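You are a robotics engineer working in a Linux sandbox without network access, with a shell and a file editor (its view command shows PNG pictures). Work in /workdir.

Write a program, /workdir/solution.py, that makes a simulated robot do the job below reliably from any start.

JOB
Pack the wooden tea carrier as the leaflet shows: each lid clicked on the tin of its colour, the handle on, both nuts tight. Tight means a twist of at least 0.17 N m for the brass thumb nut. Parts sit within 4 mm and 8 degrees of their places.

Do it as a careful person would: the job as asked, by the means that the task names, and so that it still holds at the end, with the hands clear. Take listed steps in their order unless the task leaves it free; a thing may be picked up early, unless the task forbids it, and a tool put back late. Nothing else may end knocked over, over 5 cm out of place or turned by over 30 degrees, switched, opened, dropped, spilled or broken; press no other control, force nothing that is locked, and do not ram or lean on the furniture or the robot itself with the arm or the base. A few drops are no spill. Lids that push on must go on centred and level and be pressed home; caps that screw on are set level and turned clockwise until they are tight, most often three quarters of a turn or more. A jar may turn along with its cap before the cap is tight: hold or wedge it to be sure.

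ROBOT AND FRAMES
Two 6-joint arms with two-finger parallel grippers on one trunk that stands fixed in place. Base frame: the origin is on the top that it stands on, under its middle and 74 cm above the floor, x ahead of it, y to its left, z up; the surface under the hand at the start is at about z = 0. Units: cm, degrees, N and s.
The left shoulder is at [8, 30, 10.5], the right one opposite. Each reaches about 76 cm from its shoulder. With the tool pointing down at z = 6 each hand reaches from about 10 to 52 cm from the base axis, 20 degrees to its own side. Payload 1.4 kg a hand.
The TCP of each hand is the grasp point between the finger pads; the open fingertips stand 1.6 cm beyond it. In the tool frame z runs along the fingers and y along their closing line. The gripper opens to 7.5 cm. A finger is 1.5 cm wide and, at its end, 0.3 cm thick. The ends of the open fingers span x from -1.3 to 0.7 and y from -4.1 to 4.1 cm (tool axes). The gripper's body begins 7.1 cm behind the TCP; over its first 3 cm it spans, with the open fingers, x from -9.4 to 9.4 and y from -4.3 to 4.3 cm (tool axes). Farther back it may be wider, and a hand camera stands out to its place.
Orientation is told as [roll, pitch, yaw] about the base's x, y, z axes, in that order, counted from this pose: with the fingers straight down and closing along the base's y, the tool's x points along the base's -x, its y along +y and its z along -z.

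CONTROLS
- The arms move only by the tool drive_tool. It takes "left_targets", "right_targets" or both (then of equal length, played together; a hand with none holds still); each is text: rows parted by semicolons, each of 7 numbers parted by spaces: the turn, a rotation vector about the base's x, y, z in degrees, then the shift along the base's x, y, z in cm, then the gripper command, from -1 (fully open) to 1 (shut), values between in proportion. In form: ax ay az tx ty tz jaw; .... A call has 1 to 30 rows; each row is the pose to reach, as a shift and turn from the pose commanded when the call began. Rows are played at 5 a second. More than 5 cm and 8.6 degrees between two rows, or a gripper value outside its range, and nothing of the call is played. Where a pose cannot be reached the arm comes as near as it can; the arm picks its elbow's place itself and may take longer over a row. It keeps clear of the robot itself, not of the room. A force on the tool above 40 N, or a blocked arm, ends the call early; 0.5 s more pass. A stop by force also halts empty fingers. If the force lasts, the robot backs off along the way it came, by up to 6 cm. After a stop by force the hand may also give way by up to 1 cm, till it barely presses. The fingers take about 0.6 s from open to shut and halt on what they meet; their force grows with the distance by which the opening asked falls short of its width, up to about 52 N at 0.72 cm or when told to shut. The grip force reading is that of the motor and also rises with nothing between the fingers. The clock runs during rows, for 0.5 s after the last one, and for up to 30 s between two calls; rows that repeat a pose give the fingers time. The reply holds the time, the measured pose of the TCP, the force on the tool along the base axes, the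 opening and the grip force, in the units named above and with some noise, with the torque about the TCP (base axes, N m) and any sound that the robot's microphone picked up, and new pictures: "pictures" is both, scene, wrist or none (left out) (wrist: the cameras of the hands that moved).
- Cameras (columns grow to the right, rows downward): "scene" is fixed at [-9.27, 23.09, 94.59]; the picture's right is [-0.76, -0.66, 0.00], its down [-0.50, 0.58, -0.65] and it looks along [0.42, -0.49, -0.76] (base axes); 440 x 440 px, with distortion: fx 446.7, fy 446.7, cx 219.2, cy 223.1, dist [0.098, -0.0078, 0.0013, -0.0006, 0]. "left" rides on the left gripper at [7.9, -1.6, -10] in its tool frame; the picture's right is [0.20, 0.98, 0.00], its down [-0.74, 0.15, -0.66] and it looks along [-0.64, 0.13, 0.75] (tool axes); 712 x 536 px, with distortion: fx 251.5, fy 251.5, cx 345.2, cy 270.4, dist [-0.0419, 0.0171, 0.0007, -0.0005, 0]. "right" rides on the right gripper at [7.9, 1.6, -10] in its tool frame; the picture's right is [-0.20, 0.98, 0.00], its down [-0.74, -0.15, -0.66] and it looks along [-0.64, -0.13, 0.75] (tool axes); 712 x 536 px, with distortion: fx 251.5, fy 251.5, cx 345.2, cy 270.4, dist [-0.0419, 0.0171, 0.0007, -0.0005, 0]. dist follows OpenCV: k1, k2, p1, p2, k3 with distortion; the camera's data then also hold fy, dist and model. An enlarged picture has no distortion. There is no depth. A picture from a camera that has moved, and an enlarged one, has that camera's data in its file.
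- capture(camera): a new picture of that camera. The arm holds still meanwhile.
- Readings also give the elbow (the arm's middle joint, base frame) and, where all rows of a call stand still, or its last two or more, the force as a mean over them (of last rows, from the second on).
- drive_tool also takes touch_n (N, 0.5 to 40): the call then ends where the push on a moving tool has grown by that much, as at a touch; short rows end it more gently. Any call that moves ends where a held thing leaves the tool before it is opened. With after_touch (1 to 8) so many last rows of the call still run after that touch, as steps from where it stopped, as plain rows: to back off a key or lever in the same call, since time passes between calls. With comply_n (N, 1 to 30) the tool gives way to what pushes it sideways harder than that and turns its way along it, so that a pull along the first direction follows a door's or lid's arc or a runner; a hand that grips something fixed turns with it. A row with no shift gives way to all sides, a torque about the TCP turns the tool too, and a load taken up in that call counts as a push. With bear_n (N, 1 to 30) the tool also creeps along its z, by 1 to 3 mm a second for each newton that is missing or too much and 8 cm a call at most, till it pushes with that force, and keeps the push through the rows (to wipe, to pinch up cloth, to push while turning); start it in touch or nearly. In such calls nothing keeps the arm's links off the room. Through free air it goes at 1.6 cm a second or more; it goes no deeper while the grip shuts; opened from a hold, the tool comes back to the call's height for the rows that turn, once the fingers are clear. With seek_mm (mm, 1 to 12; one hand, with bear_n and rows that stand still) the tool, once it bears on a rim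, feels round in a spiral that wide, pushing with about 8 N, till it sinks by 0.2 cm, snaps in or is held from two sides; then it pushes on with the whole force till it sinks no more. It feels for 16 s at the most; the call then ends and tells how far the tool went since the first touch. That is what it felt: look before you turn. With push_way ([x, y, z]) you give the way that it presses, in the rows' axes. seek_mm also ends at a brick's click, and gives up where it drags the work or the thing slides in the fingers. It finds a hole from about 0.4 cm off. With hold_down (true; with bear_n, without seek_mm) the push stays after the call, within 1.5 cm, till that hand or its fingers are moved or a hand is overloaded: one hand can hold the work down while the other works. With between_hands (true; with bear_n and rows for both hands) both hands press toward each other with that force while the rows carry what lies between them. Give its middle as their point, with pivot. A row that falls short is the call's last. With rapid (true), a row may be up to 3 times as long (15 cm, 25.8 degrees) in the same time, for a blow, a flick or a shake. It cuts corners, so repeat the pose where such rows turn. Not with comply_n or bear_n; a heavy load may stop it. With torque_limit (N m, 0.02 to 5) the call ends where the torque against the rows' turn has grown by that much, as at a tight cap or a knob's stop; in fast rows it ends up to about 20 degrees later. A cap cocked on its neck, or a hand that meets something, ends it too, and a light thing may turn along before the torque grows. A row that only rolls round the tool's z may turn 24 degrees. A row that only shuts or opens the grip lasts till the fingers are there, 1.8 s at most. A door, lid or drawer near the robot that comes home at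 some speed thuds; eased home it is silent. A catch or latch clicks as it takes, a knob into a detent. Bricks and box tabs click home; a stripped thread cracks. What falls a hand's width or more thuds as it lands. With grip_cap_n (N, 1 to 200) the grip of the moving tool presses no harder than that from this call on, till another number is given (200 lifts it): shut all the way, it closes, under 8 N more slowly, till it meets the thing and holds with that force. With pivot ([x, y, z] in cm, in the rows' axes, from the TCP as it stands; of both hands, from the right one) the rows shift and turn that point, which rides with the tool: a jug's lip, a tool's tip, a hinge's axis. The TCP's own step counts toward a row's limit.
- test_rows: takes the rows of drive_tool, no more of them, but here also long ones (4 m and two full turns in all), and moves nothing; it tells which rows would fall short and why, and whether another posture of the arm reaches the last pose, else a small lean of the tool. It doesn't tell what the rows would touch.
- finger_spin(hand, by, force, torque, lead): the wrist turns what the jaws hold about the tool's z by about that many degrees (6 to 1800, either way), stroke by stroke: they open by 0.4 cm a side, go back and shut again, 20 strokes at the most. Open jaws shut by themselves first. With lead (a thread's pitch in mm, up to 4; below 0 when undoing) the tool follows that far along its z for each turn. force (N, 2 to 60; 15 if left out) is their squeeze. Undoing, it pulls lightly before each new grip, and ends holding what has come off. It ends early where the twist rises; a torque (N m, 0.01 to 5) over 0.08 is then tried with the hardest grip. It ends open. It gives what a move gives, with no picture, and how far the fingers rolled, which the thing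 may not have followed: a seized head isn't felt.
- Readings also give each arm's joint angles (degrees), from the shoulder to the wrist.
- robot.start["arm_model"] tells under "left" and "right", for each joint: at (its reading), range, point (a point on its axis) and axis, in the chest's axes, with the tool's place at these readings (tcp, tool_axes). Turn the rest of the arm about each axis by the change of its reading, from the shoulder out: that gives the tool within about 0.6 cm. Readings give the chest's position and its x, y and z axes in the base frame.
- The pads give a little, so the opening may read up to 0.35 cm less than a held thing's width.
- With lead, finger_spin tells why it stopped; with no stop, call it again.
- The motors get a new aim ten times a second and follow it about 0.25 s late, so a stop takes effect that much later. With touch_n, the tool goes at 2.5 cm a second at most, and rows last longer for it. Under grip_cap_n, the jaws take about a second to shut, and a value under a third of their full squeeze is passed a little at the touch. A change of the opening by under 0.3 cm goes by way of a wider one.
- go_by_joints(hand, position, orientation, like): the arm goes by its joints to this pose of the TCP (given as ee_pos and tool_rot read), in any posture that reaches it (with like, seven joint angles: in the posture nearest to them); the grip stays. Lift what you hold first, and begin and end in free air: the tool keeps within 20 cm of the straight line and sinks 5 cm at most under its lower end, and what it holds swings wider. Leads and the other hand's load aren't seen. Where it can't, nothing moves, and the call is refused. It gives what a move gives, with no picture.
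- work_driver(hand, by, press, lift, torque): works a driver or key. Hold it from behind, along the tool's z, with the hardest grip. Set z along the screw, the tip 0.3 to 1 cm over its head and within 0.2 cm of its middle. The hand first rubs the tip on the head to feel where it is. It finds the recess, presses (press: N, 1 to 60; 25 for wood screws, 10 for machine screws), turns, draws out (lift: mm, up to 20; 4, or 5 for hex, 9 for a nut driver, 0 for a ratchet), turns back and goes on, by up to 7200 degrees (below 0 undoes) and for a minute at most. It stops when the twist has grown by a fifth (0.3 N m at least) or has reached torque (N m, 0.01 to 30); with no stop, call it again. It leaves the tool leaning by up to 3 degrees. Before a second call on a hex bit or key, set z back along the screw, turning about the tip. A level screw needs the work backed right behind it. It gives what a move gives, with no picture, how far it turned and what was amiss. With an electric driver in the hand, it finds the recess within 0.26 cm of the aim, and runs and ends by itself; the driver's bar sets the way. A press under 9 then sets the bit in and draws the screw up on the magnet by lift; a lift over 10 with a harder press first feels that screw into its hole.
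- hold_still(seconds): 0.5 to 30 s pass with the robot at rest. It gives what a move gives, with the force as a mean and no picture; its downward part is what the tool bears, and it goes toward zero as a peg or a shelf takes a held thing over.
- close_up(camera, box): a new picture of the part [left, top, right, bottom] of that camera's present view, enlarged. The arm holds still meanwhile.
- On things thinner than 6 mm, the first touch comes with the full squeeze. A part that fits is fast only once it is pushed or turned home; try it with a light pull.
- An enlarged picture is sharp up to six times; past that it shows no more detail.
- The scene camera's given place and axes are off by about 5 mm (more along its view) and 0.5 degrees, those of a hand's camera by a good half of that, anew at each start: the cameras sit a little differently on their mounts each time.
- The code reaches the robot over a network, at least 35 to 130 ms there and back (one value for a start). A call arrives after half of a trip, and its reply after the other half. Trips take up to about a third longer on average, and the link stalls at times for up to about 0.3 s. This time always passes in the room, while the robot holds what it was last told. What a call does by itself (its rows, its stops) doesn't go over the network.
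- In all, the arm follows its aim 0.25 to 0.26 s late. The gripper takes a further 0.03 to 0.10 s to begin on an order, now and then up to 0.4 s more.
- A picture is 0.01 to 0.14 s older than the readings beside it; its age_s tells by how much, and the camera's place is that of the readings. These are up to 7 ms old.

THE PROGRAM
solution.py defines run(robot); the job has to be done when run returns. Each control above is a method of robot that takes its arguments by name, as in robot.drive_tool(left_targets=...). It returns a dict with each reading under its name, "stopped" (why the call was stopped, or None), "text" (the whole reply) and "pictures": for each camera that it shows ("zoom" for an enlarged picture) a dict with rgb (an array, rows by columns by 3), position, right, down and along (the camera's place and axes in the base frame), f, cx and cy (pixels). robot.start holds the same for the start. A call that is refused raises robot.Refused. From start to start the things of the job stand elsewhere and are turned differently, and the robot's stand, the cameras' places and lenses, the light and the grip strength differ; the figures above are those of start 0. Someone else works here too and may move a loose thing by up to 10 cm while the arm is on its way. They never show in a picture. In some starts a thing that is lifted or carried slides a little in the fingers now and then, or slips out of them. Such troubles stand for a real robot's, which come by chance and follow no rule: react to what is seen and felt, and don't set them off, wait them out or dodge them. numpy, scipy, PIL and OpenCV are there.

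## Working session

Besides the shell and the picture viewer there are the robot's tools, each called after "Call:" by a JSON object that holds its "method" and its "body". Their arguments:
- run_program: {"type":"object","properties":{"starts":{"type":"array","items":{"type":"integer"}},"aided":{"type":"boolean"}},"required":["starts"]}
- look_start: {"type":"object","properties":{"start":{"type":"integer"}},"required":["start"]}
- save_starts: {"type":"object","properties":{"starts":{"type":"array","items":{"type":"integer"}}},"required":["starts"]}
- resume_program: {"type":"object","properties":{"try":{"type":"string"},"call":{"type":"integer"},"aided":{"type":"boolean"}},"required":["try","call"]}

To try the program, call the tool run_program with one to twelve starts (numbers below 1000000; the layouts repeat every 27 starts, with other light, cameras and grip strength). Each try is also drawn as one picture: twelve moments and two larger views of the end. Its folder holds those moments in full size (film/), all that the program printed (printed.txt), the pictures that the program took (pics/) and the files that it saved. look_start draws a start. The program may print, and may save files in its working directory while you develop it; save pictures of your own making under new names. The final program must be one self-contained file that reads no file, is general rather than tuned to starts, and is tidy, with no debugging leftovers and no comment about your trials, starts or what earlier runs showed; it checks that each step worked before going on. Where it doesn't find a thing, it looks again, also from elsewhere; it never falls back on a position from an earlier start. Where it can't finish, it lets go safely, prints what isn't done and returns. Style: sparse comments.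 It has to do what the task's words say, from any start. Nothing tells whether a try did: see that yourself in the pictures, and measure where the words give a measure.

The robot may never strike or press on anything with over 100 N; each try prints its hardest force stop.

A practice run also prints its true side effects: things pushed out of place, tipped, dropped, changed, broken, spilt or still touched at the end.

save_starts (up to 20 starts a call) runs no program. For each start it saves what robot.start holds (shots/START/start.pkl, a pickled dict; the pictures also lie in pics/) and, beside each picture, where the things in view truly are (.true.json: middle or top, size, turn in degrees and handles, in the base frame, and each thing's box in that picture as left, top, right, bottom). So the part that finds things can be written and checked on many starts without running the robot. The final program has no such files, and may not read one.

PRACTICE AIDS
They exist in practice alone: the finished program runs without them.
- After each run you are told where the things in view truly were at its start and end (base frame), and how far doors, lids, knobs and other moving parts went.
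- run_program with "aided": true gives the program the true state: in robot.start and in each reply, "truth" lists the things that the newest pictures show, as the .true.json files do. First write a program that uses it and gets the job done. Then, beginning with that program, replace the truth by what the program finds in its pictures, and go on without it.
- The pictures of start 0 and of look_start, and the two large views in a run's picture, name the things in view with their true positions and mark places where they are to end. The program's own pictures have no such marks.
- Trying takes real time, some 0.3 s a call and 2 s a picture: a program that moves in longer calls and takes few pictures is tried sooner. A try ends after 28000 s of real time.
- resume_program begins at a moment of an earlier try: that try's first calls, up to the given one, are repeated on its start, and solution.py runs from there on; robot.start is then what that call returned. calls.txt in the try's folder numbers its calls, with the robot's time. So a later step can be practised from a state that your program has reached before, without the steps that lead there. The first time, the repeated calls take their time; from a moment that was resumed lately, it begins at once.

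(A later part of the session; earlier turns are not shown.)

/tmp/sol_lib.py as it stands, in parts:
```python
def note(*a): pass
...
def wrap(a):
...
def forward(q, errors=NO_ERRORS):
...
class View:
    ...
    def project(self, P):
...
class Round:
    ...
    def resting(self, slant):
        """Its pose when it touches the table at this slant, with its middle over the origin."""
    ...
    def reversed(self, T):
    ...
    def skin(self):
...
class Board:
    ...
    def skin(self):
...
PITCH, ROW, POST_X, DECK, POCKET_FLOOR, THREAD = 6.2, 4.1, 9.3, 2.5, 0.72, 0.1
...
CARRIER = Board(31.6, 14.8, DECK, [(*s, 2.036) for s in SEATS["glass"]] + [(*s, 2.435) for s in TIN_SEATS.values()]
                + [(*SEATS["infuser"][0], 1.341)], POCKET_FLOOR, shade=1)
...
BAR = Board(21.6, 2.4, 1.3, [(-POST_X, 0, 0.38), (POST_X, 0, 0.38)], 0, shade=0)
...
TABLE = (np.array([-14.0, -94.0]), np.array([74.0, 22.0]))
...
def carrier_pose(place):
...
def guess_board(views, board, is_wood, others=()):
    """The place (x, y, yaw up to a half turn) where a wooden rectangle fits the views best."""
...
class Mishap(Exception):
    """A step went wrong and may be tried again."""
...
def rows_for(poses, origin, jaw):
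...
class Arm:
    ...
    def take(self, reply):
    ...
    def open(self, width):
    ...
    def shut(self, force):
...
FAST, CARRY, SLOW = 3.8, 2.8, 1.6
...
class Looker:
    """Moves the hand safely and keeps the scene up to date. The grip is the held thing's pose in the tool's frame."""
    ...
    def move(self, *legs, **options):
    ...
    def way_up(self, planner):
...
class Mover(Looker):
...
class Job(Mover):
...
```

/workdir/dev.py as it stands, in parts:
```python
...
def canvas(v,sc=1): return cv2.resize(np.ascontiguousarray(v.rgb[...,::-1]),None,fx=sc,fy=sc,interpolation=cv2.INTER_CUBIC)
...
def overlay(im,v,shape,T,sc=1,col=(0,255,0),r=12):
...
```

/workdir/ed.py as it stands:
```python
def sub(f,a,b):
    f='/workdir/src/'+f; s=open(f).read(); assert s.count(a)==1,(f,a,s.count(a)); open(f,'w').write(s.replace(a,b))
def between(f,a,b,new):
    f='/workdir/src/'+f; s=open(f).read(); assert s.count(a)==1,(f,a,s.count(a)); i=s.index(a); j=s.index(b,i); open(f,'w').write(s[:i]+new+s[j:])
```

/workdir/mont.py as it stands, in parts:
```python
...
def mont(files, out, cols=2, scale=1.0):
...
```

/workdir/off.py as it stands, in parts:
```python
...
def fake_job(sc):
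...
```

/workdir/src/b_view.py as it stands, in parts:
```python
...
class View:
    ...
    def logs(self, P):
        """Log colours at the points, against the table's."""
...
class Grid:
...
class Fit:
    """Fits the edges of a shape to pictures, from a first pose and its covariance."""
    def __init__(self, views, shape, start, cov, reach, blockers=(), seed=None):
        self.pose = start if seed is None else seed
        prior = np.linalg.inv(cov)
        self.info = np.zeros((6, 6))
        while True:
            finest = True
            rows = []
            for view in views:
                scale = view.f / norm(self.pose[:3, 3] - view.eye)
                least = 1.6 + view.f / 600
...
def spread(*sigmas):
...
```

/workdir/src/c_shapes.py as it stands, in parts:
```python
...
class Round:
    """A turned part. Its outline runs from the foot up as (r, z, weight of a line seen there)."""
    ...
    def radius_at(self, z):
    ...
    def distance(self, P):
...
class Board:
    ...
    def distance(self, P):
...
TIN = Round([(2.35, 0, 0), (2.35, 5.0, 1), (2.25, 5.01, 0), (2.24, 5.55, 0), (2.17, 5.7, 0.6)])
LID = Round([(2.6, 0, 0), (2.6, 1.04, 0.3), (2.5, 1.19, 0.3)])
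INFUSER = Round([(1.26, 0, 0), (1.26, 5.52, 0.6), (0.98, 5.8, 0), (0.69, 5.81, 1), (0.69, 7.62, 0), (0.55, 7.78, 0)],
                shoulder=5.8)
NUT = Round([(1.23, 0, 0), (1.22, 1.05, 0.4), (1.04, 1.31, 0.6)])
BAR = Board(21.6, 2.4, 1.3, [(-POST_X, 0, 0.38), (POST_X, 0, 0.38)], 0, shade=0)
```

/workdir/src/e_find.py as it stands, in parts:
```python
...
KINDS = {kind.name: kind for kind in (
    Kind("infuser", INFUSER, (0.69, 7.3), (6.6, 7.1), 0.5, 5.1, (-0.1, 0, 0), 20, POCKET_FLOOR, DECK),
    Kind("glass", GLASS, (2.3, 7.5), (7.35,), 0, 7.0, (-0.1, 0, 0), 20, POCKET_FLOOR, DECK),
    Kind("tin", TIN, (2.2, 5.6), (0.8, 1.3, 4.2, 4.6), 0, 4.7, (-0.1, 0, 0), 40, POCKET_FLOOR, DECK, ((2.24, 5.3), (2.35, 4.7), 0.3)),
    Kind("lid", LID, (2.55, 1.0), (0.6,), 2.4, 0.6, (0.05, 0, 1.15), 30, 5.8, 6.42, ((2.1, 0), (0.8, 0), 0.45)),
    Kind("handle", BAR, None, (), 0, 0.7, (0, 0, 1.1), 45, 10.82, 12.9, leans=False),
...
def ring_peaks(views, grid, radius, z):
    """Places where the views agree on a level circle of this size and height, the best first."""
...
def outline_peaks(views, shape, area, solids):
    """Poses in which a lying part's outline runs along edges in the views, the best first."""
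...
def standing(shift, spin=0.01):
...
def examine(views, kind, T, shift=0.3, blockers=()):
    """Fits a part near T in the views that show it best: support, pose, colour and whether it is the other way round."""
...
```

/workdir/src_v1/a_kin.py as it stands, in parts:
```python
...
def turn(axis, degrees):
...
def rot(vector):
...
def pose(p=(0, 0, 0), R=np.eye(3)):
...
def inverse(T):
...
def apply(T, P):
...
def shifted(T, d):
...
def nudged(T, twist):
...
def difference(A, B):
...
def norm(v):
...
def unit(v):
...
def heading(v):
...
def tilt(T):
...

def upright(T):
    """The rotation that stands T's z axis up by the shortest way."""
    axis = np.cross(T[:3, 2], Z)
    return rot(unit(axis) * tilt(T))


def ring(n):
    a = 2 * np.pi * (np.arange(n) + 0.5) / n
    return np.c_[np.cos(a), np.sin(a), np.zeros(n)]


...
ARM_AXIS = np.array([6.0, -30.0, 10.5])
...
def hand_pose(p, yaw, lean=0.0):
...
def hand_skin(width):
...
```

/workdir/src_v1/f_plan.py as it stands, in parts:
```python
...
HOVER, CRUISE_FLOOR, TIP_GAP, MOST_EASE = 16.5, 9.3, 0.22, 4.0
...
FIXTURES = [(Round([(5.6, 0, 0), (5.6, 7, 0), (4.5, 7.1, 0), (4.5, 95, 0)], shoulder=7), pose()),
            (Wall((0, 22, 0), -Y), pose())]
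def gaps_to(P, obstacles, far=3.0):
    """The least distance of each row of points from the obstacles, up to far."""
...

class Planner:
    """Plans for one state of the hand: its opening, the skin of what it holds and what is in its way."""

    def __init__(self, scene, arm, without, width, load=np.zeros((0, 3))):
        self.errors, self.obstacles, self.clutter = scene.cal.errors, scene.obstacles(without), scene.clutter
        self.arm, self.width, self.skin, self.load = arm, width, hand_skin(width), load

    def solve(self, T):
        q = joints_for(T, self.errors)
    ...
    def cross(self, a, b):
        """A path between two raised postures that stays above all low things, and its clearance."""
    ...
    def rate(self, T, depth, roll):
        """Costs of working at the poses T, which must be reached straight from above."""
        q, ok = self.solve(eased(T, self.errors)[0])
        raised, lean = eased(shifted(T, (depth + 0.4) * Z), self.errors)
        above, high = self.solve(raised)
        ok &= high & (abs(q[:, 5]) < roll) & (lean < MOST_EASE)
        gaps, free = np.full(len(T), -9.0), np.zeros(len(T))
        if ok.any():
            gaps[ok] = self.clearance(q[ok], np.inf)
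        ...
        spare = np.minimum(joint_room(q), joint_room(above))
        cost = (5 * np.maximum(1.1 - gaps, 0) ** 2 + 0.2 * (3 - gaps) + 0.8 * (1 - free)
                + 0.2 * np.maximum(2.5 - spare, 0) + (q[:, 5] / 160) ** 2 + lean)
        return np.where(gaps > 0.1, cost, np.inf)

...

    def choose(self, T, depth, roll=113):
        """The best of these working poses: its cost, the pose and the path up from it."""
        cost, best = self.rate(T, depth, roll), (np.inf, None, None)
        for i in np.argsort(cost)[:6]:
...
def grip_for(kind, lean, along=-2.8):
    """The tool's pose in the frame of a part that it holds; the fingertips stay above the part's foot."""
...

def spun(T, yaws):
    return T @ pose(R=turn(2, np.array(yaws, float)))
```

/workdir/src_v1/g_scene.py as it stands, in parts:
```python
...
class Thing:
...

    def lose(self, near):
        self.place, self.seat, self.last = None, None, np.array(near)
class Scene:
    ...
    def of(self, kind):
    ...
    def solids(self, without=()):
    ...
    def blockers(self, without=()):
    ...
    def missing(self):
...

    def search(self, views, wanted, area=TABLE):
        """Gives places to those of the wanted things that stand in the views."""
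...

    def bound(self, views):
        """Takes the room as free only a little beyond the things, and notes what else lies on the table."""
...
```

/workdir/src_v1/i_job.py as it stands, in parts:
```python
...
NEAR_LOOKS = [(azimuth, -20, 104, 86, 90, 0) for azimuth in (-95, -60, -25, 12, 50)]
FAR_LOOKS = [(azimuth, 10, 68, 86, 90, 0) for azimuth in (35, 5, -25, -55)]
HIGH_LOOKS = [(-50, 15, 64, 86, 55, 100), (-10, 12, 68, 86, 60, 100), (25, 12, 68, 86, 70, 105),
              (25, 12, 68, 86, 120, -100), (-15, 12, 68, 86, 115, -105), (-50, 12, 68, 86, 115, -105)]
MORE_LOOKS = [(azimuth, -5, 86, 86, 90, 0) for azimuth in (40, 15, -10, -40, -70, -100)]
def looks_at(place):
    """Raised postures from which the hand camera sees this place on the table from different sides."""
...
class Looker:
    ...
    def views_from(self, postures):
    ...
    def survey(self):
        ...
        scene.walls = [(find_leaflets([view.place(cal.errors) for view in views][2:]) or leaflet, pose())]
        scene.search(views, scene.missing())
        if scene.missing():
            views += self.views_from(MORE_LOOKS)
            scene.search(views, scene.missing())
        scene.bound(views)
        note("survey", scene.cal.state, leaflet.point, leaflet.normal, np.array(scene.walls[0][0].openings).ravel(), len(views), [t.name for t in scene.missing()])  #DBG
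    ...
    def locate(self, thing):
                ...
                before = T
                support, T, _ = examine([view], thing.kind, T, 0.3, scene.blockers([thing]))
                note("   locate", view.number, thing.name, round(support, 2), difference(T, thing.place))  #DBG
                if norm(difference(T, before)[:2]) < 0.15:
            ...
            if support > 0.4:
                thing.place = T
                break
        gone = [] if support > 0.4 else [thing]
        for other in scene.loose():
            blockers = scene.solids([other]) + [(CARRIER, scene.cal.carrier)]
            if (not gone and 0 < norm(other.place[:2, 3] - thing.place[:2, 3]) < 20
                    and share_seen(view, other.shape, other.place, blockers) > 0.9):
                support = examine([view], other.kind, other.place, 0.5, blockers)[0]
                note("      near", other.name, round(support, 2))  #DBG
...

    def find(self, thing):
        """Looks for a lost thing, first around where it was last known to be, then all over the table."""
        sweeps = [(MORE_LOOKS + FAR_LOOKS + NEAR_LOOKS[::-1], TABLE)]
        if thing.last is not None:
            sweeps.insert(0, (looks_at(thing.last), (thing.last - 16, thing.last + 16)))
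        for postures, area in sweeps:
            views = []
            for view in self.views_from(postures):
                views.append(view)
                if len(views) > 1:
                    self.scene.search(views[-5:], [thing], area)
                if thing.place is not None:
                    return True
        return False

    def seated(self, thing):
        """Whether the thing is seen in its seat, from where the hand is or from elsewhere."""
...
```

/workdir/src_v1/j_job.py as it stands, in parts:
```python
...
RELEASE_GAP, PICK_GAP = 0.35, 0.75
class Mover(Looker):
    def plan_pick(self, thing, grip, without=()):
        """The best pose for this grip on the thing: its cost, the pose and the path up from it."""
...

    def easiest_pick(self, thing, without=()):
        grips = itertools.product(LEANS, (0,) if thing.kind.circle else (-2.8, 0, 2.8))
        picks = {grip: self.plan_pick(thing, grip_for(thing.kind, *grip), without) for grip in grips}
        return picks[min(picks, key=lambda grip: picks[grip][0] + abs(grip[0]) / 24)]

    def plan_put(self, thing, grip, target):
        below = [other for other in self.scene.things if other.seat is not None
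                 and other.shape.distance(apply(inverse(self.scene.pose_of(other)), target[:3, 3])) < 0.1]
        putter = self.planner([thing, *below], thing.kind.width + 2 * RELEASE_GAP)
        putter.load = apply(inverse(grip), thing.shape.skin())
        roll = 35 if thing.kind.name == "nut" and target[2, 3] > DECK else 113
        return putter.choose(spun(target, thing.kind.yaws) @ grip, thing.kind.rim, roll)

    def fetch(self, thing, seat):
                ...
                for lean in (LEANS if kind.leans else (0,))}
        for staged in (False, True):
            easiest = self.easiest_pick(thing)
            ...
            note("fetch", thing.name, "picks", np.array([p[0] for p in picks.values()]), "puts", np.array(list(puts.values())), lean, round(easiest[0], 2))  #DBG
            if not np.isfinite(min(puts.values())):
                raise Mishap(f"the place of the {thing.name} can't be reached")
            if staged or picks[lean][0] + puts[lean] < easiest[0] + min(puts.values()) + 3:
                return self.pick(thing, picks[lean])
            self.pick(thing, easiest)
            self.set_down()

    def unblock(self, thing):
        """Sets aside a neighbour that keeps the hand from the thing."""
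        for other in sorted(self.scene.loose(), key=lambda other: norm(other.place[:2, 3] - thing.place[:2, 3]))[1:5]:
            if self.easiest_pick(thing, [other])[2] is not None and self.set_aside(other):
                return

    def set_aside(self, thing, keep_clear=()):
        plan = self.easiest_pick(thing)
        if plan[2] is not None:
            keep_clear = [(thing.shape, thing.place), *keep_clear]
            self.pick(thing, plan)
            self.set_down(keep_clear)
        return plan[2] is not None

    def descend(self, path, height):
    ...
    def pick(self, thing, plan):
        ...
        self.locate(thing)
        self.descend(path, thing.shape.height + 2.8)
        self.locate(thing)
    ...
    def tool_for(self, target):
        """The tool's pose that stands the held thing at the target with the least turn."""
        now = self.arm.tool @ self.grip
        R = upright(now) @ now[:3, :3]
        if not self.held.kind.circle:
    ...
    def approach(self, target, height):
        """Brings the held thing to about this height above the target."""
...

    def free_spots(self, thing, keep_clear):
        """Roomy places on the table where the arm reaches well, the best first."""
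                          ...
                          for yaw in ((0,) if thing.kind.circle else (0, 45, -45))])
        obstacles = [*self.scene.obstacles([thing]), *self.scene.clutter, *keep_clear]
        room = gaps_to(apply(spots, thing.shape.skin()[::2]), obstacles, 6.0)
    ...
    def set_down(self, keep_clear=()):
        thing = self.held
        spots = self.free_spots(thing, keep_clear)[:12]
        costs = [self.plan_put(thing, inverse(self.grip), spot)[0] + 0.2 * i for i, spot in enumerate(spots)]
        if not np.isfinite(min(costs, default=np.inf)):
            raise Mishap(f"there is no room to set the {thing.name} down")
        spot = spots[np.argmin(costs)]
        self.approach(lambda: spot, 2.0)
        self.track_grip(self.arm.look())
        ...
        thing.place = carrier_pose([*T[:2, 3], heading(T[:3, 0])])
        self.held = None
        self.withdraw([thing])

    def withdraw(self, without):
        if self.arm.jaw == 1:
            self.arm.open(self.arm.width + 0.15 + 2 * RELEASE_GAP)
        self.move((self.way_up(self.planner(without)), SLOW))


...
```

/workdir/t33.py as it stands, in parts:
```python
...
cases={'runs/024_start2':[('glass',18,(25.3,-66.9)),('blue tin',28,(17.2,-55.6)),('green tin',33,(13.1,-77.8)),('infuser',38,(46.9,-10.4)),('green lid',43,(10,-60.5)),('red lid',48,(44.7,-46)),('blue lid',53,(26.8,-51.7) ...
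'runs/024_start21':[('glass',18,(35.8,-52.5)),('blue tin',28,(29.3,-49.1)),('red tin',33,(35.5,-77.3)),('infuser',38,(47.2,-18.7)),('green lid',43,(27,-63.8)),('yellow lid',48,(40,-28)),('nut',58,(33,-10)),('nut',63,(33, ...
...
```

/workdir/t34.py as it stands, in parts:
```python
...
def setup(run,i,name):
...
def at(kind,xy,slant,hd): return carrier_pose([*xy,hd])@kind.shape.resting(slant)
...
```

```bash
cd /workdir && diff -rq src src_v1; sed -n '/^def outline_peaks/,/^def point_cloud/p' src/e_find.py
```

```text
Files src/b_view.py and src_v1/b_view.py differ
Files src/c_shapes.py and src_v1/c_shapes.py differ
Files src/e_find.py and src_v1/e_find.py differ
def outline_peaks(views, shape, area, solids):
    """Poses in which a lying part's outline runs along edges in the views, the best first."""
    fields = []
    for view in views:
        xx, yy, xy = gradients(view.smooth)
        edge = 1 / (xx + yy + 0.03 ** 2)
        field = np.dstack([edge * (xx - yy), edge * 2 * xy, np.ones_like(xx)]) * (1 - view.hand_mask())[..., None]
        fields.append(np.pad(cv2.GaussianBlur(field, (0, 0), 1.5)[1:-1, 1:-1], ((1, 1), (1, 1), (0, 0))))
    rests = pose(R=turn(2, np.arange(0, 360, 15))) @ shape.resting(shape.lying)
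    tile, peaks = Grid((-3, -3), (3, 3), 0.5).points.reshape(-1, 3), []
    for x, y in itertools.product(*(np.arange(low + 3, high, 6) for low, high in zip(*area))):
        centre = np.array([x, y, 0])
        shifts = tile[gaps_to((centre + tile + shape.radius * Z)[:, None], solids) > 0.6]
        near = [(view, field) for view, field in zip(views, fields)
                if norm(view.eye - centre) < 55 and view.shows(centre + tile[::13]).any()]
        if len(shifts) and len(near) > 1:
            poses = shifted(rests, centre)
            scores = np.array([outline_score(near, shape, T, shifts) for T in poses])
            i, j = np.unravel_index(scores.argmax(), scores.shape)
            peaks.append((scores[i, j], shifted(poses[i], shifts[j])))
    for s, T in sorted(peaks, key=lambda peak: -peak[0])[:5]: note("      peak", round(s, 2), apply(T, shape.height / 2 * Z), round(heading(T[:3, 2])))  #DBG
    return [T for _, T in sorted(peaks, key=lambda peak: -peak[0])]


def outline_score(near, shape, T, shifts):
    total = 0
    for view, field in near:
        P, tangent, _, weight = (column[::2] for column in shape.edges(apply(inverse(T), view.eye)))
        P = apply(T, P)
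        angle = 2 * np.radians(heading(view.project(P + 0.02 * tangent @ T[:3, :3].T) - view.project(P)))
        wanted = weight[:, None] / weight.sum() * np.c_[-np.cos(angle), -np.sin(angle), np.ones(len(P))]
        total = total + (view.sample(field, view.project(shifts[:, None] + P)) * wanted).sum(1)
    return total[:, :2].sum(1) / (total[:, 2] + 0.7)


def gradients(image):
    level = 8 * (cv2.transform(image, np.full((1, 3), 1 / 3)) + 25)
    gx, gy = cv2.Sobel(image, cv2.CV_32F, 1, 0), cv2.Sobel(image, cv2.CV_32F, 0, 1)
    return [cv2.transform(a * b, np.ones((1, 3))) / level ** 2 for a, b in ((gx, gx), (gy, gy), (gx, gy))]


def tints(view, kind, T):
    """Log colours on a round part's wall and top."""
    u, shape = ring(24), kind.shape
    eye = apply(inverse(T), view.eye)
    P = [shape.radius_at(z) * u + z * Z for z in kind.wall]
    P = [p[(unit(eye - p) * u).sum(1) > 0.2] for p in P]
    P = np.concatenate(P + [share * kind.top * u + shape.height * Z for share in (0.4, 0.8) if kind.top])
    P = apply(T, P[~shape.hides(P, eye, -0.1)])
    return view.logs(P)[view.shows(P)] if len(P) else np.zeros((0, 3))


def end_vote(view, kind, T):
    """Above zero if the part's marked end is seen where the pose T has it, below if at the other end."""
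    u, vote = ring(24), 0
    mark, beside = (r * u + z * Z for r, z in kind.mark[:2])
    for sign, S in ((1, T), (-1, kind.shape.reversed(T))):
        facing = (unit(apply(inverse(S), view.eye) - mark) * (u if mark[0, 2] else -Z)).sum(1) > 0.35
        seen = facing & view.shows(apply(S, mark)) & view.shows(apply(S, beside))
        if seen.sum() > 4:
            contrast = np.percentile(norm(view.logs(apply(S, mark)) - view.logs(apply(S, beside)))[seen], 80)
            vote += sign * np.clip(contrast / kind.mark[2] - 1, -0.6, 0.6)
            note("         end", view.number, sign, round(contrast, 2))  #DBG
    return vote


def chroma(logs):
    return np.stack([logs[..., 0] - logs[..., 1], (logs[..., 0] + logs[..., 1]) / 2 - logs[..., 2]], -1)


def colour_name(logs, kind):
    if len(logs) < 6:
        return None
    if kind.name == "infuser":
        return "black" if np.percentile(logs.mean(1), 35) < -0.7 else None
    c = chroma(logs)
    c = np.median(c[norm(c) >= np.median(norm(c))], 0)
    return min(HUES, key=lambda name: abs(wrap(heading(c) - HUES[name]))) if norm(c) > 0.17 else None


def standing(shift, spin=0.01):
    return spread(shift, shift, 0.1, 0.3, 0.3, spin)


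def share_seen(view, shape, T, blockers):
    skin = apply(T, shape.skin()[::3])
    return np.mean(view.shows(skin) & ~hidden(skin, view.eye, blockers))


def examine(views, kind, T, shift=0.3, blockers=()):
    """Fits a part near T in the views that show it best: support, pose, colour and whether it is the other way round."""
    shares = [share_seen(view, kind.shape, T, blockers) for view in views]
    order = sorted(range(len(views)), key=lambda i: -shares[i] ** 3 / norm(views[i].eye - T[:3, 3]))
    views = [views[i] for i in order[:3] if shares[i] > 0.4]
    if not views:
        return 0.0, T, None, False
    cov = standing(shift, 0.01 if kind.circle and abs(T[2, 2]) > 0.99 else 4)
    fits = [Fit([view], kind.shape, T, cov, 0.2 + shift, blockers) for view in views]
    support = np.array([fit.support for fit in fits])
    weight = support ** 6 / np.array([norm(view.eye - T[:3, 3]) for view in views]) ** 2 + 1e-12
    twist = weight @ np.array([difference(fit.pose, T) for fit in fits]) / weight.sum()
    logs = [tints(view, kind, fit.pose) for view, fit in zip(views, fits) if kind.circle]
    vote = sum(fit.support ** 3 * end_vote(view, kind, fit.pose) for view, fit in zip(views, fits) if kind.mark)
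    return (np.sort(support)[-2:].mean(), nudged(T, twist * [1, 1, 0, 0, 0, 1]),
            colour_name(np.concatenate(logs), kind) if logs else None, vote < 0)


def point_cloud(views):
```

```bash
cd /workdir && python3 - <<'E'
from ed import *
sub('e_find.py','np.percentile(logs.mean(1), 35) < -0.7','np.percentile(logs.mean(1), 25) < -0.7')
sub('e_find.py','support, pose, colour and whether it is the other way round."""','support, pose, colour and the vote on its ends."""')
sub('e_find.py','return 0.0, T, None, False','return 0.0, T, None, 0.0')
sub('e_find.py','if logs else None, vote < 0)','if logs else None, vote)')
between('a_kin.py','def upright(T)','def ring(n)','''def aligning(a, b):
    """The shortest rotation from the direction a to the direction b."""
    axis = np.cross(a, b)
    return rot(unit(axis) * np.degrees(np.arctan2(norm(axis), a @ b)))


''')
between('g_scene.py','    def search(self','    def bound','''    def taken(self):
        return self.solids() + [(CARRIER, self.cal.carrier)] + FIXTURES + self.walls[:1]

    def standing_spots(self, views, kind, area, count):
        if not kind.circle:
            return [carrier_pose(guess_board(views, BAR, light_wood, self.taken()))]
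        P = ring_peaks(views, Grid(*area, 0.2), *kind.circle)
        P = P[gaps_to(P[:, None] + 0.6 * Z, self.taken()) > 0.7 * min(kind.shape.radius, 2)] if len(P) else P
        return [pose(p) for p in P[:count]]

    def claim(self, things, support, T, colour):
        """Gives a place that was found to one of these things, if one fits."""
        thing = next((t for t in things if t.place is None and t.colour == colour), None)
        note("   cand", things[0].kind.name, T[:3, 3], round(tilt(T)), round(heading(T[:3, 2])), round(support, 2), colour)  #DBG
        if thing and support > 0.6 and gaps_to(apply(T, [[thing.shape.height / 2 * Z]]), self.solids())[0] > 0.5:
            thing.place = T
            for wall, _ in self.walls[1:2]:
                wall.point[1] = min(wall.point[1], T[1, 3] - 7)

    def search(self, views):
        """Gives places to the missing things that stand in the views."""
        for kind in KINDS.values():
            if things := [thing for thing in self.missing() if thing.kind is kind]:
                finds = [examine(views, kind, T, self.blockers())
                         for T in self.standing_spots(views, kind, TABLE, 2 * len(things) + 4)]
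                for support, T, colour, _ in sorted(finds, key=lambda find: -find[0]):
                    self.claim(things, support, T, colour)

    def search_fallen(self, views, thing, area):
        """Gives a place to a thing that may stand, lie or be upside down."""
        kind, shape = thing.kind, thing.shape
        starts = self.standing_spots(views, kind, area, 6)
        if kind.circle:
            starts += [S for T in outline_peaks(views, shape, area, self.taken())[:6] for S in (T, shape.reversed(T))]
        fits = [Fit(views, shape, T, resting(kind, T, 0.4), 0.7, self.blockers()) for T in starts]
        for fit in sorted(fits, key=lambda fit: -fit.support):
            if thing.place is None and fit.support > 0.4:
                support, T, colour, vote = examine(views, kind, levelled(fit.start, fit.pose), self.blockers())
                note("   joint", round(fit.support, 2), "vote", round(vote, 2))  #DBG
                self.claim([thing], support, shape.reversed(T) if vote < 0 else T, colour)

''')
sub('b_view.py','self.pose = start if seed is None else seed','self.start, self.pose = start, start if seed is None else seed')
between('e_find.py','def standing(','def share_seen','''def resting(kind, T, shift):
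    """The covariance of a part that rests at about T."""
    return spread(shift, shift, 0.1, 0.3, 0.3, 0.01 if kind.circle and abs(T[2, 2]) > 0.99 else 12 * shift)


def levelled(T, found):
    """The pose T, slid and turned on its level to where the part was found."""
    return nudged(T, difference(found, T) * [1, 1, 0, 0, 0, 1])


''')
sub('e_find.py','def examine(views, kind, T, shift=0.3, blockers=()):','def examine(views, kind, T, blockers, shift=0.3):')
between('e_find.py','    cov = standing(shift','    support = np.array','''    shift += 0 if kind.circle else 0.2
    fits = [Fit([view], kind.shape, T, resting(kind, T, shift), 0.2 + shift, blockers) for view in views]
''')
sub('e_find.py','nudged(T, twist * [1, 1, 0, 0, 0, 1]),','levelled(T, nudged(T, twist)),')
# looker
sub('i_job.py','''        scene.search(views, scene.missing())
        if scene.missing():
            views += self.views_from(MORE_LOOKS)
            scene.search(views, scene.missing())
''','''        scene.search(views)
        if scene.missing():
            views += self.views_from(MORE_LOOKS)
            scene.search(views)
''')
sub('i_job.py','support, T, _ = examine([view], thing.kind, T, 0.3, scene.blockers([thing]))','support, T, _, vote = examine([view], thing.kind, T, scene.blockers([thing]))')
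sub('i_job.py','thing.name, round(support, 2), difference(T, thing.place))','thing.name, round(support, 2), difference(T, thing.place), "vote", round(vote, 2))')
sub('i_job.py','''                thing.place = T
                break
''','''                thing.place = T
                if vote < -0.2 and thing.last is not None:
                    thing.place = thing.shape.reversed(T)
                    raise Mishap(f"the {thing.name} is the other way round")
                break
''')
sub('i_job.py','examine([view], other.kind, other.place, 0.5, blockers)[0]','examine([view], other.kind, other.place, blockers, 0.5)[0]')
between('i_job.py','    def find(self, thing)','    def seated','''    def find(self, thing):
        """Looks for a lost thing, first around where it was last known to be, then all over the table."""
        sweeps = [(postures, TABLE) for postures in (MORE_LOOKS[3:], MORE_LOOKS[:3], FAR_LOOKS, NEAR_LOOKS, HIGH_LOOKS)]
        if thing.last is not None:
            near = list(looks_at(thing.last))
            sweeps[:0] = [(postures, (thing.last - 18, thing.last + 18)) for postures in (near[:3], near[2:])]
        for postures, area in sweeps:
            views = list(self.views_from(postures))
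            if len(views) > 1:
                self.scene.search_fallen(views, thing, area)
            if thing.place is not None:
                return True
        return False

''')
# planner
sub('f_plan.py','''class Planner:''','''def table_gap(tool, skin):
    """How high the hand is above the table, less a margin that grows away from the fingertips."""
    return (apply(tool, skin)[..., 2] - 0.05 * np.maximum(norm(skin) - 4, 0)).min(-1)


class Planner:''')
sub('f_plan.py','''        ok &= high & (abs(q[:, 5]) < roll) & (lean < MOST_EASE)
''','''        low = table_gap(T, self.skin)
        ok &= high & (abs(q[:, 5]) < roll) & (lean < MOST_EASE) & (low > -0.3)
''')
sub('f_plan.py','0.8 * (1 - free)\n','0.8 * (1 - free) + 10 * np.maximum(0.1 - low, 0)\n')
sub('f_plan.py','''def spun(T, yaws):''','''def righting_grips(kind, T):
    """Like grip_for, for a fallen part at T: from above, with the hand leaning along it one way or the other."""
    pad = np.clip(2.25 - kind.shape.radius, kind.pad[2], 1.1) * Z
    hold = apply(T, (kind.height if tilt(T) < 135 else kind.shape.height - kind.height) * Z)
    for yaw, lean in itertools.product((0, 180), range(-42, 49, 6)):
        tool = hand_pose(hold, heading(T[:3, 2]) + yaw, lean) @ pose(-pad)
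        lift = max(TIP_GAP - table_gap(tool, hand_skin(kind.width)), 0)
        if lift < 0.6:
            yield inverse(T) @ shifted(tool, lift * Z)


def release_for(kind, grip):
    """The cost and pose in which to let go of a part: upright, at a slant from which it rights itself, or lying."""
    if not kind.circle:
        return 0, pose()
    foot, middle, options = kind.shape.outline[0, 0], kind.shape.height / 2, []
    tipping, barrier = np.degrees(np.arctan2(foot, middle)), np.hypot(foot, middle) - middle
    for slant in (0, 0.3 * tipping, 0.55 * tipping, 0.8 * tipping, 90, 100):
        rest = kind.shape.resting(slant)
        drop = max(0.2 - table_gap(spun(rest, kind.yaws) @ grip, hand_skin(kind.width)).max(), 0)
        cost = 3 * (slant / tipping) ** 2 + 2 * drop / barrier if slant < tipping else slant / 10 + drop
        options.append((cost, shifted(rest, drop * Z)))
    return min(options, key=lambda option: option[0])


def spun(T, yaws):''')
# mover
between('j_job.py','    def easiest_pick','    def plan_put','''    def easiest_pick(self, thing, without=()):
        """The best pick for setting the thing down elsewhere; a fallen one is to get upright by it."""
        kind = thing.kind
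        if thing.fallen():
            grips = [(release_for(kind, grip)[0], grip) for grip in righting_grips(kind, thing.place)]
        else:
            grips = [(abs(lean) / 24, grip_for(kind, lean, along))
                     for lean in LEANS for along in ((0,) if kind.circle else (-2.8, 0, 2.8))]
        picks = [(cost, self.plan_pick(thing, grip, without)) for cost, grip in grips]
        if thing.fallen(): note("   righting", np.array([c for c, _ in picks]), np.array([p[0] for _, p in picks]))  #DBG
        return min(picks, key=lambda pick: pick[0] + pick[1][0])[1]

''')
sub('j_job.py','target[2, 3] > DECK else 113','target[2, 3] > HOVER / 2 else 113')
between('j_job.py','        for staged in (False, True):','    def unblock','''        if not np.isfinite(min(puts.values())):
            raise Mishap(f"the place of the {thing.name} can't be reached")
        staged = False
        for _ in range(5):
            easiest = self.easiest_pick(thing)
            if easiest[2] is None:
                self.unblock(thing)
                easiest = self.easiest_pick(thing)
            if not thing.fallen():
                picks = {lean: self.plan_pick(thing, grip_for(kind, lean)) for lean in puts}
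                lean = min(puts, key=lambda lean: picks[lean][0] + puts[lean])
                note("fetch", thing.name, "picks", np.array([p[0] for p in picks.values()]), "puts", np.array(list(puts.values())), lean, round(easiest[0], 2))  #DBG
                if staged or picks[lean][0] + puts[lean] < easiest[0] + min(puts.values()) + 3:
                    return self.pick(thing, picks[lean])
                staged = True
            self.pick(thing, easiest)
            self.set_down()
        raise Mishap(f"the {thing.name} doesn't get upright")

''')
sub('j_job.py','self.descend(path, thing.shape.height + 2.8)','self.descend(path, apply(thing.place, thing.shape.skin())[:, 2].max() + 2.8)')
sub('j_job.py','''pose that stands the held thing at the target''','''pose that has the held thing at the target''')
sub('j_job.py','R = upright(now) @ now[:3, :3]','R = aligning(now[:3, 2], target[:3, 2]) @ now[:3, :3]')
between('j_job.py','    def free_spots','        obstacles = [*self','''    def free_spots(self, thing, rest, keep_clear):
        """Roomy places on the table where the arm reaches well, the best first; a slanted thing points at the arm."""
        yaws = (180, 130, 230, 95, 265) if tilt(rest) else (0,) if thing.kind.circle else (0, 45, -45)
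        spots = np.array([carrier_pose([*(ARM_AXIS + radius * turn(2, azimuth) @ X)[:2], azimuth + yaw]) @ rest
                          for radius in range(22, 46, 3) for azimuth in range(-85, 60, 6) for yaw in yaws])
''')
sub('j_job.py','''        spots = self.free_spots(thing, keep_clear)[:12]
        costs = [self.plan_put(thing, inverse(self.grip), spot)[0] + 0.2 * i for i, spot in enumerate(spots)]
''','''        rest = release_for(thing.kind, inverse(self.grip))[1]
        spots = self.free_spots(thing, rest, keep_clear)[:40 if tilt(rest) else 12]
        costs = [self.plan_put(thing, inverse(self.grip), spot)[0] + 2.4 * i / len(spots) for i, spot in enumerate(spots)]
        note("set down", round(tilt(rest)), rest[:3, 3], np.array(costs))  #DBG
''')
sub('j_job.py','''        self.held = None
        self.withdraw([thing])

    def withdraw''','''        self.held = None
        if tilt(rest):
            thing.lose(T[:2, 3])
        self.withdraw([thing])
        if thing.place is None and not self.find(thing):
            raise Mishap(f"the {thing.name} wasn't found")

    def withdraw''')
sub('g_scene.py','''    def lose(self, near):''','''    def fallen(self):
        return tilt(self.place) > 8

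    def lose(self, near):''')
E
python3 build.py
cat > t36.py <<'E'
from t34 import *
for run,cs in cases.items():
    for name,i,xy in cs:
        if len(sys.argv)>1 and sys.argv[1] not in name: continue
        sc,V,kind=setup(run,i,name.split()[-1]); job=fake_job(sc)
        th=min([t for t in sc.missing() if t.name==name],key=lambda t:norm(t.last-xy))
        if (run[-2:],i)==('21',63): [t for t in sc.of('nut') if t is not th][0].place=pose([34.4,-10.9,0])
        t=time.time(); sc.search_fallen(V,th,(th.last-18,th.last+18)); t=time.time()-t
        T=th.place; print(run[-3:],name,xy,'%.0fs'%t,None if T is None else (apply(T,kind.shape.height/2*Z).round(1),round(tilt(T)),round(heading(T[:3,2]))),end=' ')
        if T is not None and th.fallen():
            t=time.time(); c,P,path=job.easiest_pick(th)
            if path is None: print('NO PICK'); continue
            g=inverse(T)@P; rc,rest=release_for(kind,g)
            print('pick %.2f phi %.0f rel %.2f slant %.0f drop %.1f'%(c,np.degrees(np.arctan2(-g[2,0],-g[2,2])),rc,tilt(rest),rest[2,3]-kind.shape.resting(tilt(rest))[2,3]),end=' ')
            job.held,job.grip=th,inverse(g); spots=job.free_spots(th,rest,())[:40 if tilt(rest) else 12]
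            cs_=[job.plan_put(th,g,s)[0] for s in spots]; print('put %.2f (%d) %.0fs'%(min(cs_),np.isfinite(cs_).sum(),time.time()-t),end='')
        print()
E
python3 t36.py
```

```text
rt2 glass (25.3, -66.9) 13s (array([ 26.1, -66.9,   2.1]), 86, -91) pick 3.71 phi 92 rel 1.92 slant 20 drop -0.0 put 1.89 (15) 5s
rt2 blue tin (17.2, -55.6) 10s (array([ 18.2, -55.6,   2.4]), 90, -81) pick 1.35 phi 72 rel 0.27 slant 12 drop -0.0 put 0.70 (19) 6s
rt2 green tin (13.1, -77.8) 16s (array([ 13.9, -78. ,   2.4]), 90, -77) NO PICK
rt2 infuser (46.9, -10.4) 11s (array([ 48. , -10.6,   1.3]), 90, 70) pick 5.38 phi 78 rel 1.92 slant 14 drop 0.0 put 6.23 (3) 4s
rt2 green lid (10, -60.5) 8s (array([ 10.7, -60.6,   0.6]), 180, -90) pick 0.20 phi -138 rel 7.66 slant 62 drop 5.9 put inf (0) 9s
rt2 red lid (44.7, -46) 8s (array([ 45.7, -46.1,   0.6]), 0, 0) 
rt2 blue lid (26.8, -51.7) 8s (array([ 27.7, -51.7,   0.6]), 0, 0) 
rt2 nut (33.5, -6) 7s (array([35.6, -6.4,  1.2]), 90, -134) pick 0.40 phi -54 rel 0.27 slant 19 drop -0.0 put 0.41 (29) 19s
rt2 nut (36, -61) 8s (array([ 34.9, -61.7,   0.7]), 0, 0) 
t21 glass (35.8, -52.5) 14s (array([ 35.4, -52.2,   2.1]), 86, -61) pick 1.30 phi 86 rel 0.91 slant 14 drop -0.0 put 1.76 (18) 4s
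t21 blue tin (29.3, -49.1) 12s (array([ 29. , -48.9,   2.4]), 90, -20) pick 0.34 phi 84 rel 0.91 slant 22 drop 0.0 put 3.67 (13) 5s
t21 red tin (35.5, -77.3) 13s (array([ 35.2, -77.2,   2.4]), 90, 97) pick 0.56 phi -66 rel 0.76 slant 12 drop 0.2 put 0.71 (14) 9s
t21 infuser (47.2, -18.7) 11s (array([ 46.7, -18.4,   1.3]), 90, 25) pick 0.13 phi 126 rel 9.00 slant 90 drop 0.0 put 1.09 (17) 9s
t21 green lid (27, -63.8) 11s (array([ 26.7, -63.7,   0.6]), 180, -90) pick 0.20 phi -138 rel 7.66 slant 62 drop 5.9 put inf (0) 5s
t21 yellow lid (40, -28) 11s None 
t21 nut (33, -10) 7s (array([ 34.4, -10.9,   0.7]), 0, 0) 
t21 nut (33, -13) 7s (array([ 34.9, -16.2,   0.7]), 180, -90) pick 0.33 phi 144 rel 9.68 slant 90 drop 0.7 put inf (0) 4s
```

```bash
cd /workdir && python3 - <<'E'
from ed import *
between('j_job.py','    def free_spots','        self.approach(lambda: spot','''    def free_spot(self, thing, rest, keep_clear):
        """A roomy place on the table that the arm reaches well; a thing laid on its side is to point at the arm."""
        places = np.array(list(itertools.product(range(22, 46, 3), range(-85, 60, 6), range(0, 360, 15))), float)
        places = places[thing.shape is not BAR or abs(np.sin(np.radians(places[:, 2]))) < 0.8].reshape(-1, 3)
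        radius, azimuth, yaw = places.T
        spots = pose(ARM_AXIS * [1, 1, 0] + radius[:, None] * (turn(2, azimuth) @ X), turn(2, azimuth + yaw)) @ rest
        obstacles = [*self.scene.obstacles([thing]), *self.scene.clutter, *keep_clear]
        room = gaps_to(apply(spots, thing.shape.skin()[::3]), obstacles, 6.0)
        cost = norm(spots[:, :2, 3] - self.arm.tool[:2, 3]) / 60 + abs(radius - 28) / 10 - room
        cost += 1.5 * np.cos(np.radians(yaw)) * (tilt(rest) > 85)
        planner, tools = self.planner(width=thing.kind.width + 2 * RELEASE_GAP), spots @ inverse(self.grip)
        best = np.argsort(cost)
        best = best[((room > 1.5) & planner.solve(tools)[1])[best]][:200]
        _, T, path = planner.choose(tools[best], thing.kind.rim, bias=cost[best] - cost.min())
        note("set down", round(tilt(rest)), rest[:3, 3], len(best), round(_, 2))  #DBG
        if path is None:
            raise Mishap(f"there is no room to set the {thing.name} down")
        return T @ self.grip

    def set_down(self, keep_clear=()):
        thing = self.held
        rest = release_for(thing.kind, inverse(self.grip))[1]
        spot = self.free_spot(thing, rest, keep_clear)
''')
sub('f_plan.py','def choose(self, T, depth, roll=113):','def choose(self, T, depth, roll=113, bias=0.0):')
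sub('f_plan.py','cost, best = self.rate(T, depth, roll), (np.inf, None, None)','cost, best = self.rate(T, depth, roll) + bias, (np.inf, None, None)')
sub('f_plan.py','''        rest = kind.shape.resting(slant)
        drop = max(0.2 - table_gap(spun(rest, kind.yaws) @ grip, hand_skin(kind.width)).max(), 0)
''','''        rests = spun(kind.shape.resting(slant), np.arange(0, 360, 3))
        rest = rests[(rests @ grip)[:, 2, 2].argmin()]
        drop = max(0.2 - table_gap(rest @ grip, hand_skin(kind.width)), 0)
''')
sub('g_scene.py','''            starts += [S for T in outline_peaks(views, shape, area, self.taken())[:6] for S in (T, shape.reversed(T))]
''','''            starts += outline_peaks(views, shape, area, self.taken())[:6]
            starts += [shape.reversed(T) for T in starts]
''')
E
python3 build.py
python3 - <<'E'
s=open('/workdir/t36.py').read()
i=s.index("            job.held,job.grip"); 
s=s[:i]+'''            job.held,job.grip=th,inverse(g); sol_lib.note=lambda *a: print(*a[3:],end=' ')
            try: S=job.free_spot(th,rest,()); print('r %.0f yaw %.0f put %.2f %.0fs'%(norm(S[:2,3]-ARM_AXIS[:2]),wrap(heading(S[:3,2])-heading(S[:3,3]-ARM_AXIS)),job.plan_put(th,g,S)[0],time.time()-t),end='')
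            except Mishap as m: print(m,end='')
            sol_lib.note=lambda *a: None
        print()
'''
open('/workdir/t36.py','w').write(s)
E
python3 t36.py
```

```text
rt2 glass (25.3, -66.9) 16s (array([ 26.1, -66.9,   2.1]), 86, -91) pick 3.71 phi 92 rel 1.92 slant 20 drop -0.0 200 0.78 r 36 yaw 31 put 0.78 4s
rt2 blue tin (17.2, -55.6) 11s (array([ 18.2, -55.6,   2.4]), 90, -81) pick 1.35 phi 72 rel 0.27 slant 12 drop -0.0 200 0.36 r 36 yaw 0 put 0.36 4s
rt2 green tin (13.1, -77.8) 14s (array([ 13.9, -78. ,   2.4]), 90, -77) NO PICK
rt2 infuser (46.9, -10.4) 12s (array([ 48. , -10.6,   1.3]), 90, 70) pick 5.38 phi 78 rel 1.92 slant 14 drop 0.0 200 0.4 r 27 yaw 0 put 0.39 4s
rt2 green lid (10, -60.5) 13s (array([ 10.8, -60.5,   0.6]), 180, -90) pick 0.20 phi -138 rel 7.78 slant 62 drop 6.1 200 0.11 r 28 yaw 61 put 0.10 9s
rt2 red lid (44.7, -46) 11s (array([ 45.6, -46.1,   0.6]), 0, 90) 
rt2 blue lid (26.8, -51.7) 11s (array([ 27.7, -51.7,   0.6]), 0, 90) 
rt2 nut (33.5, -6) 9s (array([35.6, -6.4,  1.2]), 90, -134) pick 0.40 phi -54 rel 0.27 slant 19 drop -0.0 200 1.25 r 28 yaw 120 put 1.24 4s
rt2 nut (36, -61) 11s (array([ 34.8, -61.6,   0.7]), 0, 90) 
t21 glass (35.8, -52.5) 17s (array([ 35.4, -52.2,   2.1]), 86, -61) pick 1.30 phi 86 rel 0.91 slant 14 drop -0.0 200 0.88 r 30 yaw 31 put 0.82 3s
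t21 blue tin (29.3, -49.1) 18s (array([ 29. , -48.9,   2.4]), 90, -20) pick 0.34 phi 84 rel 0.91 slant 22 drop 0.0 200 0.69 r 27 yaw 31 put 0.66 5s
t21 red tin (35.5, -77.3) 22s (array([ 35.2, -77.2,   2.4]), 90, 97) pick 0.56 phi -66 rel 0.83 slant 12 drop 0.2 200 0.36 r 28 yaw 91 put 0.34 5s
t21 infuser (47.2, -18.7) 19s (array([ 46.7, -18.4,   1.3]), 90, 25) pick 0.13 phi 126 rel 9.00 slant 90 drop 0.0 200 2.17 r 28 yaw -98 put 0.89 3s
t21 green lid (27, -63.8) 15s (array([ 26.7, -63.7,   0.6]), 180, -90) pick 0.20 phi -138 rel 7.66 slant 62 drop 5.9 200 0.3 r 28 yaw 61 put 0.11 6s
t21 yellow lid (40, -28) 14s None 
t21 nut (33, -10) 11s (array([ 34.3, -11. ,   0.7]), 0, 90) 
t21 nut (33, -13) 11s (array([ 34.8, -16.2,   0.7]), 180, -90) pick 0.33 phi 144 rel 10.00 slant 100 drop 0.0 200 2.7 r 31 yaw -91 put 1.11 6s
```

```bash
cd /workdir && cat > t37.py <<'E'
from t34 import *
sc,V,kind=setup('runs/024_start2',33,'tin'); job=fake_job(sc); th=[t for t in sc.of('tin') if t.colour=='green'][0]
sc.claim([th],1,at(kind,(13.9,-78),90,-77),'green'); print(sc.walls[1][0].point)
sol_lib.note=show
job.easiest_pick(th); sc.walls[1][0].point[1]=-95; job.easiest_pick(th)
sc,V,kind=setup('runs/024_start21',48,'lid'); ims=[]
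for slant in (0,180):
    T=at(kind,(38,-29.4),slant,0); J=Fit(V,kind.shape,T,resting(kind,T,.4),.7,sc.blockers()); print(J.support,J.pose[:3,3])
    for v in V:
        f=Fit([v],kind.shape,J.pose,resting(kind,T,.3),.5); print('  ',f.support)
        u=v.project(J.pose[:3,3]).astype(int)*5; ims.append(overlay(canvas(v,5),v,kind.shape,f.pose,5,r=16)[u[1]-200:u[1]+200,u[0]-200:u[0]+200])
mont(ims,'v/a.png',3,1)
E
python3 t37.py; python3 - <<'E'
import json,glob
print(open(sorted(glob.glob('/workdir/shots/2/pics/000_scene.true.json'))[0]).read()[:300])
E
```

```text
[  0.    -82.223   0.   ]
   righting [0.    0.    0.27  0.27  0.908 0.908 1.92  2.349 5.215 7.926 9.    9.    9.    9.    9.    9.    9.    9.    9.    7.942 5.9   3.695 1.92  1.863 0.908 0.758 0.27  0.27
 0.    0.   ] [inf inf inf inf inf inf inf inf inf inf inf inf inf inf inf inf inf inf inf inf inf inf inf inf inf inf inf inf inf inf]
   righting [0.    0.    0.27  0.27  0.908 0.908 1.92  2.349 5.215 7.926 9.    9.    9.    9.    9.    9.    9.    9.    9.    7.942 5.9   3.695 1.92  1.863 0.908 0.758 0.27  0.27
 0.    0.   ] [  inf   inf   inf   inf   inf   inf   inf   inf   inf 0.201 0.223 0.    0.    0.107 0.372   inf   inf   inf   inf   inf   inf   inf   inf   inf   inf   inf   inf   inf
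   inf   inf]
0.600375234521576 [ 37.969 -29.37   -0.103]
   0.5051258154706431
   0.5827137546468402
   0.55767397521449
0.6155419222903885 [ 37.956 -29.396   0.995]
   0.4875
   0.65
   0.5636792452830188
{"time_s": 0.0, "things": [{"name": "wooden tea carrier", "centre": [29.0, -30.5, 6.5], "size": [31.6, 14.8, 12.9], "yaw": -90.0, "tilt": 0, "foot_top_z": [0.0, 12.9], "box": [160, 199, 249, 312]}, {"name": "tea glass", "centre": [47.3, -27.5, 3.8], "size": [4.7, 4.7, 7.7], "yaw": -167.0, "tilt": 0,
```

View /workdir/v/a.png

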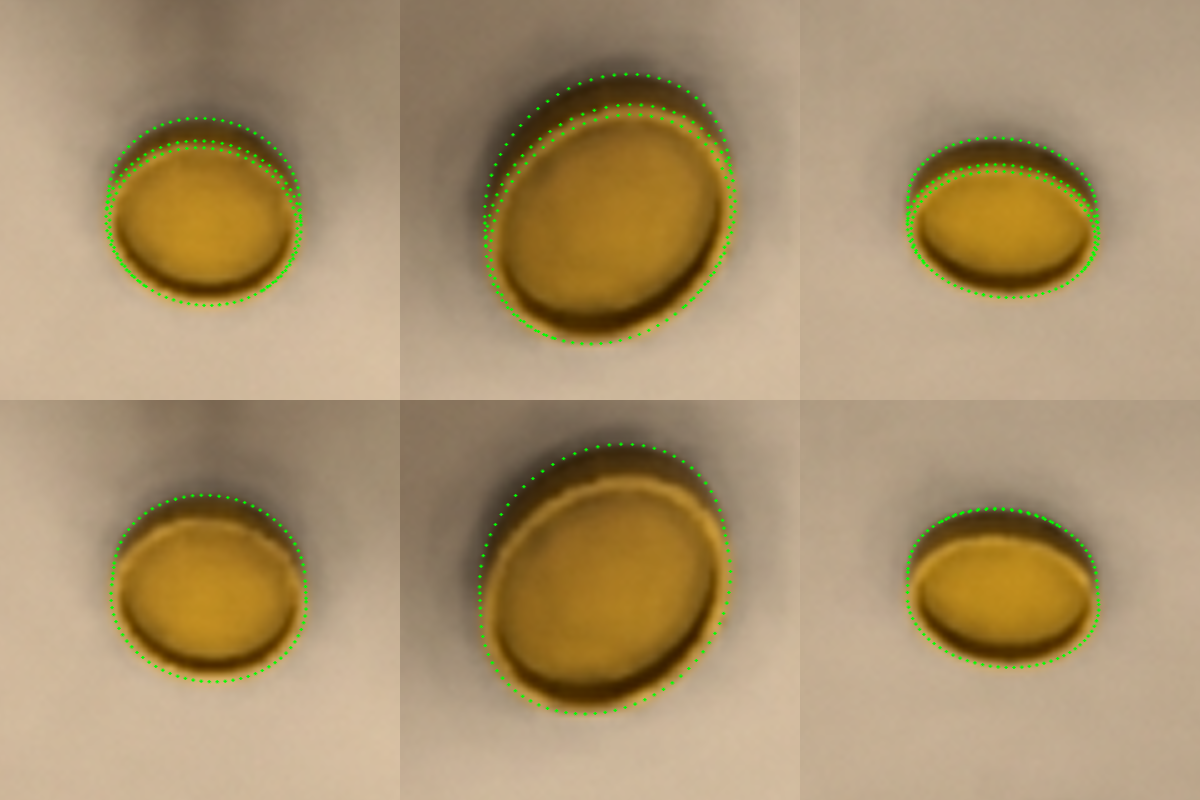

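```bash
cd /workdir && python3 - <<'E'
from ed import *
sub('c_shapes.py','LID = Round([(2.6, 0, 0), (2.6, 1.04, 0.3)','LID = Round([(2.3, 0, 0.6), (2.6, 0, 1), (2.6, 1.04, 0.3)')
sub('c_shapes.py','NUT = Round([(1.23, 0, 0), ','NUT = Round([(1.23, 0, 0.5), ')
sub('f_plan.py','kind.shape.outline[0, 0], kind','kind.shape.radius_at(0.1), kind')
sub('g_scene.py','T[1, 3] - 7)','apply(T, thing.shape.skin())[:, 1].min() - 6)')
E
python3 t36.py lid;  python3 t36.py "green tin"
cat > exp8.py <<'E'
# practice only: lets go of chosen things on the way, to rehearse the recovery
DROPS = {"infuser": [0.5], "glass": [0.4, None, 0.5], "tin": [0.3, None, 0.5], "lid": [0.4, 0.6, 0.5], "nut": [0.4, 0.5]}
_place, _travel, _fetch = Job.place, Looker.travel, Mover.fetch


def fetch(self, thing, seat):
    self.doom = None
    _fetch(self, thing, seat)
    if thing.last is None and DROPS.get(thing.kind.name):
        self.doom = DROPS[thing.kind.name].pop(0)


def travel(self, q):
    share = getattr(self, "doom", None)
    if share is None or not self.held:
        return _travel(self, q)
    self.doom, arm, thing = None, self.arm, self.held
    planner = self.planner(); up = self.way_up(planner); path, _ = planner.cross(up[-1], np.array(q, float))
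    T = forward(path, self.scene.cal.errors)
    if share <= 1:
        out = CARRIER.distance(apply(inverse(self.scene.cal.carrier), T[:, :3, 3] * [1, 1, 0] + Z)) > 7
        n = max(2, int(np.logical_and.accumulate(out).sum() * share))
    else:
        n = max(2, int(len(path) * (share - 1)) - 1)
    self.move((up, SLOW), (path[1:n], CARRY))
    rows = rows_for(forward(path[n - 1:n + 3]), arm.read, -1.0)
    arm.take(arm.robot.drive_tool(right_targets=rows))
    arm.shut(20); self.held = None; thing.lose(arm.tool[:2, 3])
    note("DROPPED", thing.name, arm.tool[:3, 3])
    raise Mishap("dropped on purpose")


Mover.fetch, Looker.travel = fetch, travel
E
python3 build.py exp8.py
```

```text
rt2 green lid (10, -60.5) 19s (array([ 10.8, -60.5,   0.6]), 180, -90) pick 0.20 phi -138 rel 7.78 slant 62 drop 6.1 200 0.12 r 28 yaw 61 put 0.10 13s
rt2 red lid (44.7, -46) 18s (array([ 45.7, -46.1,   0.6]), 0, 0) 
rt2 blue lid (26.8, -51.7) 17s (array([ 27.7, -51.7,   0.6]), 0, 0) 
t21 green lid (27, -63.8) 19s (array([ 26.7, -63.7,   0.6]), 180, -90) pick 0.20 phi -138 rel 7.66 slant 62 drop 5.9 200 0.3 r 28 yaw 61 put 0.11 6s
t21 yellow lid (40, -28) 17s (array([ 37.9, -29.4,   0.6]), 180, -90) pick 0.52 phi -138 rel 7.66 slant 62 drop 5.9 200 0.33 r 28 yaw 61 put 0.11 10s
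rt2 green tin (13.1, -77.8) 21s (array([ 13.9, -78. ,   2.4]), 90, -77) pick 0.11 phi 132 rel 9.00 slant 90 drop 0.0 200 2.86 r 37 yaw -94 put 0.93 6s
```

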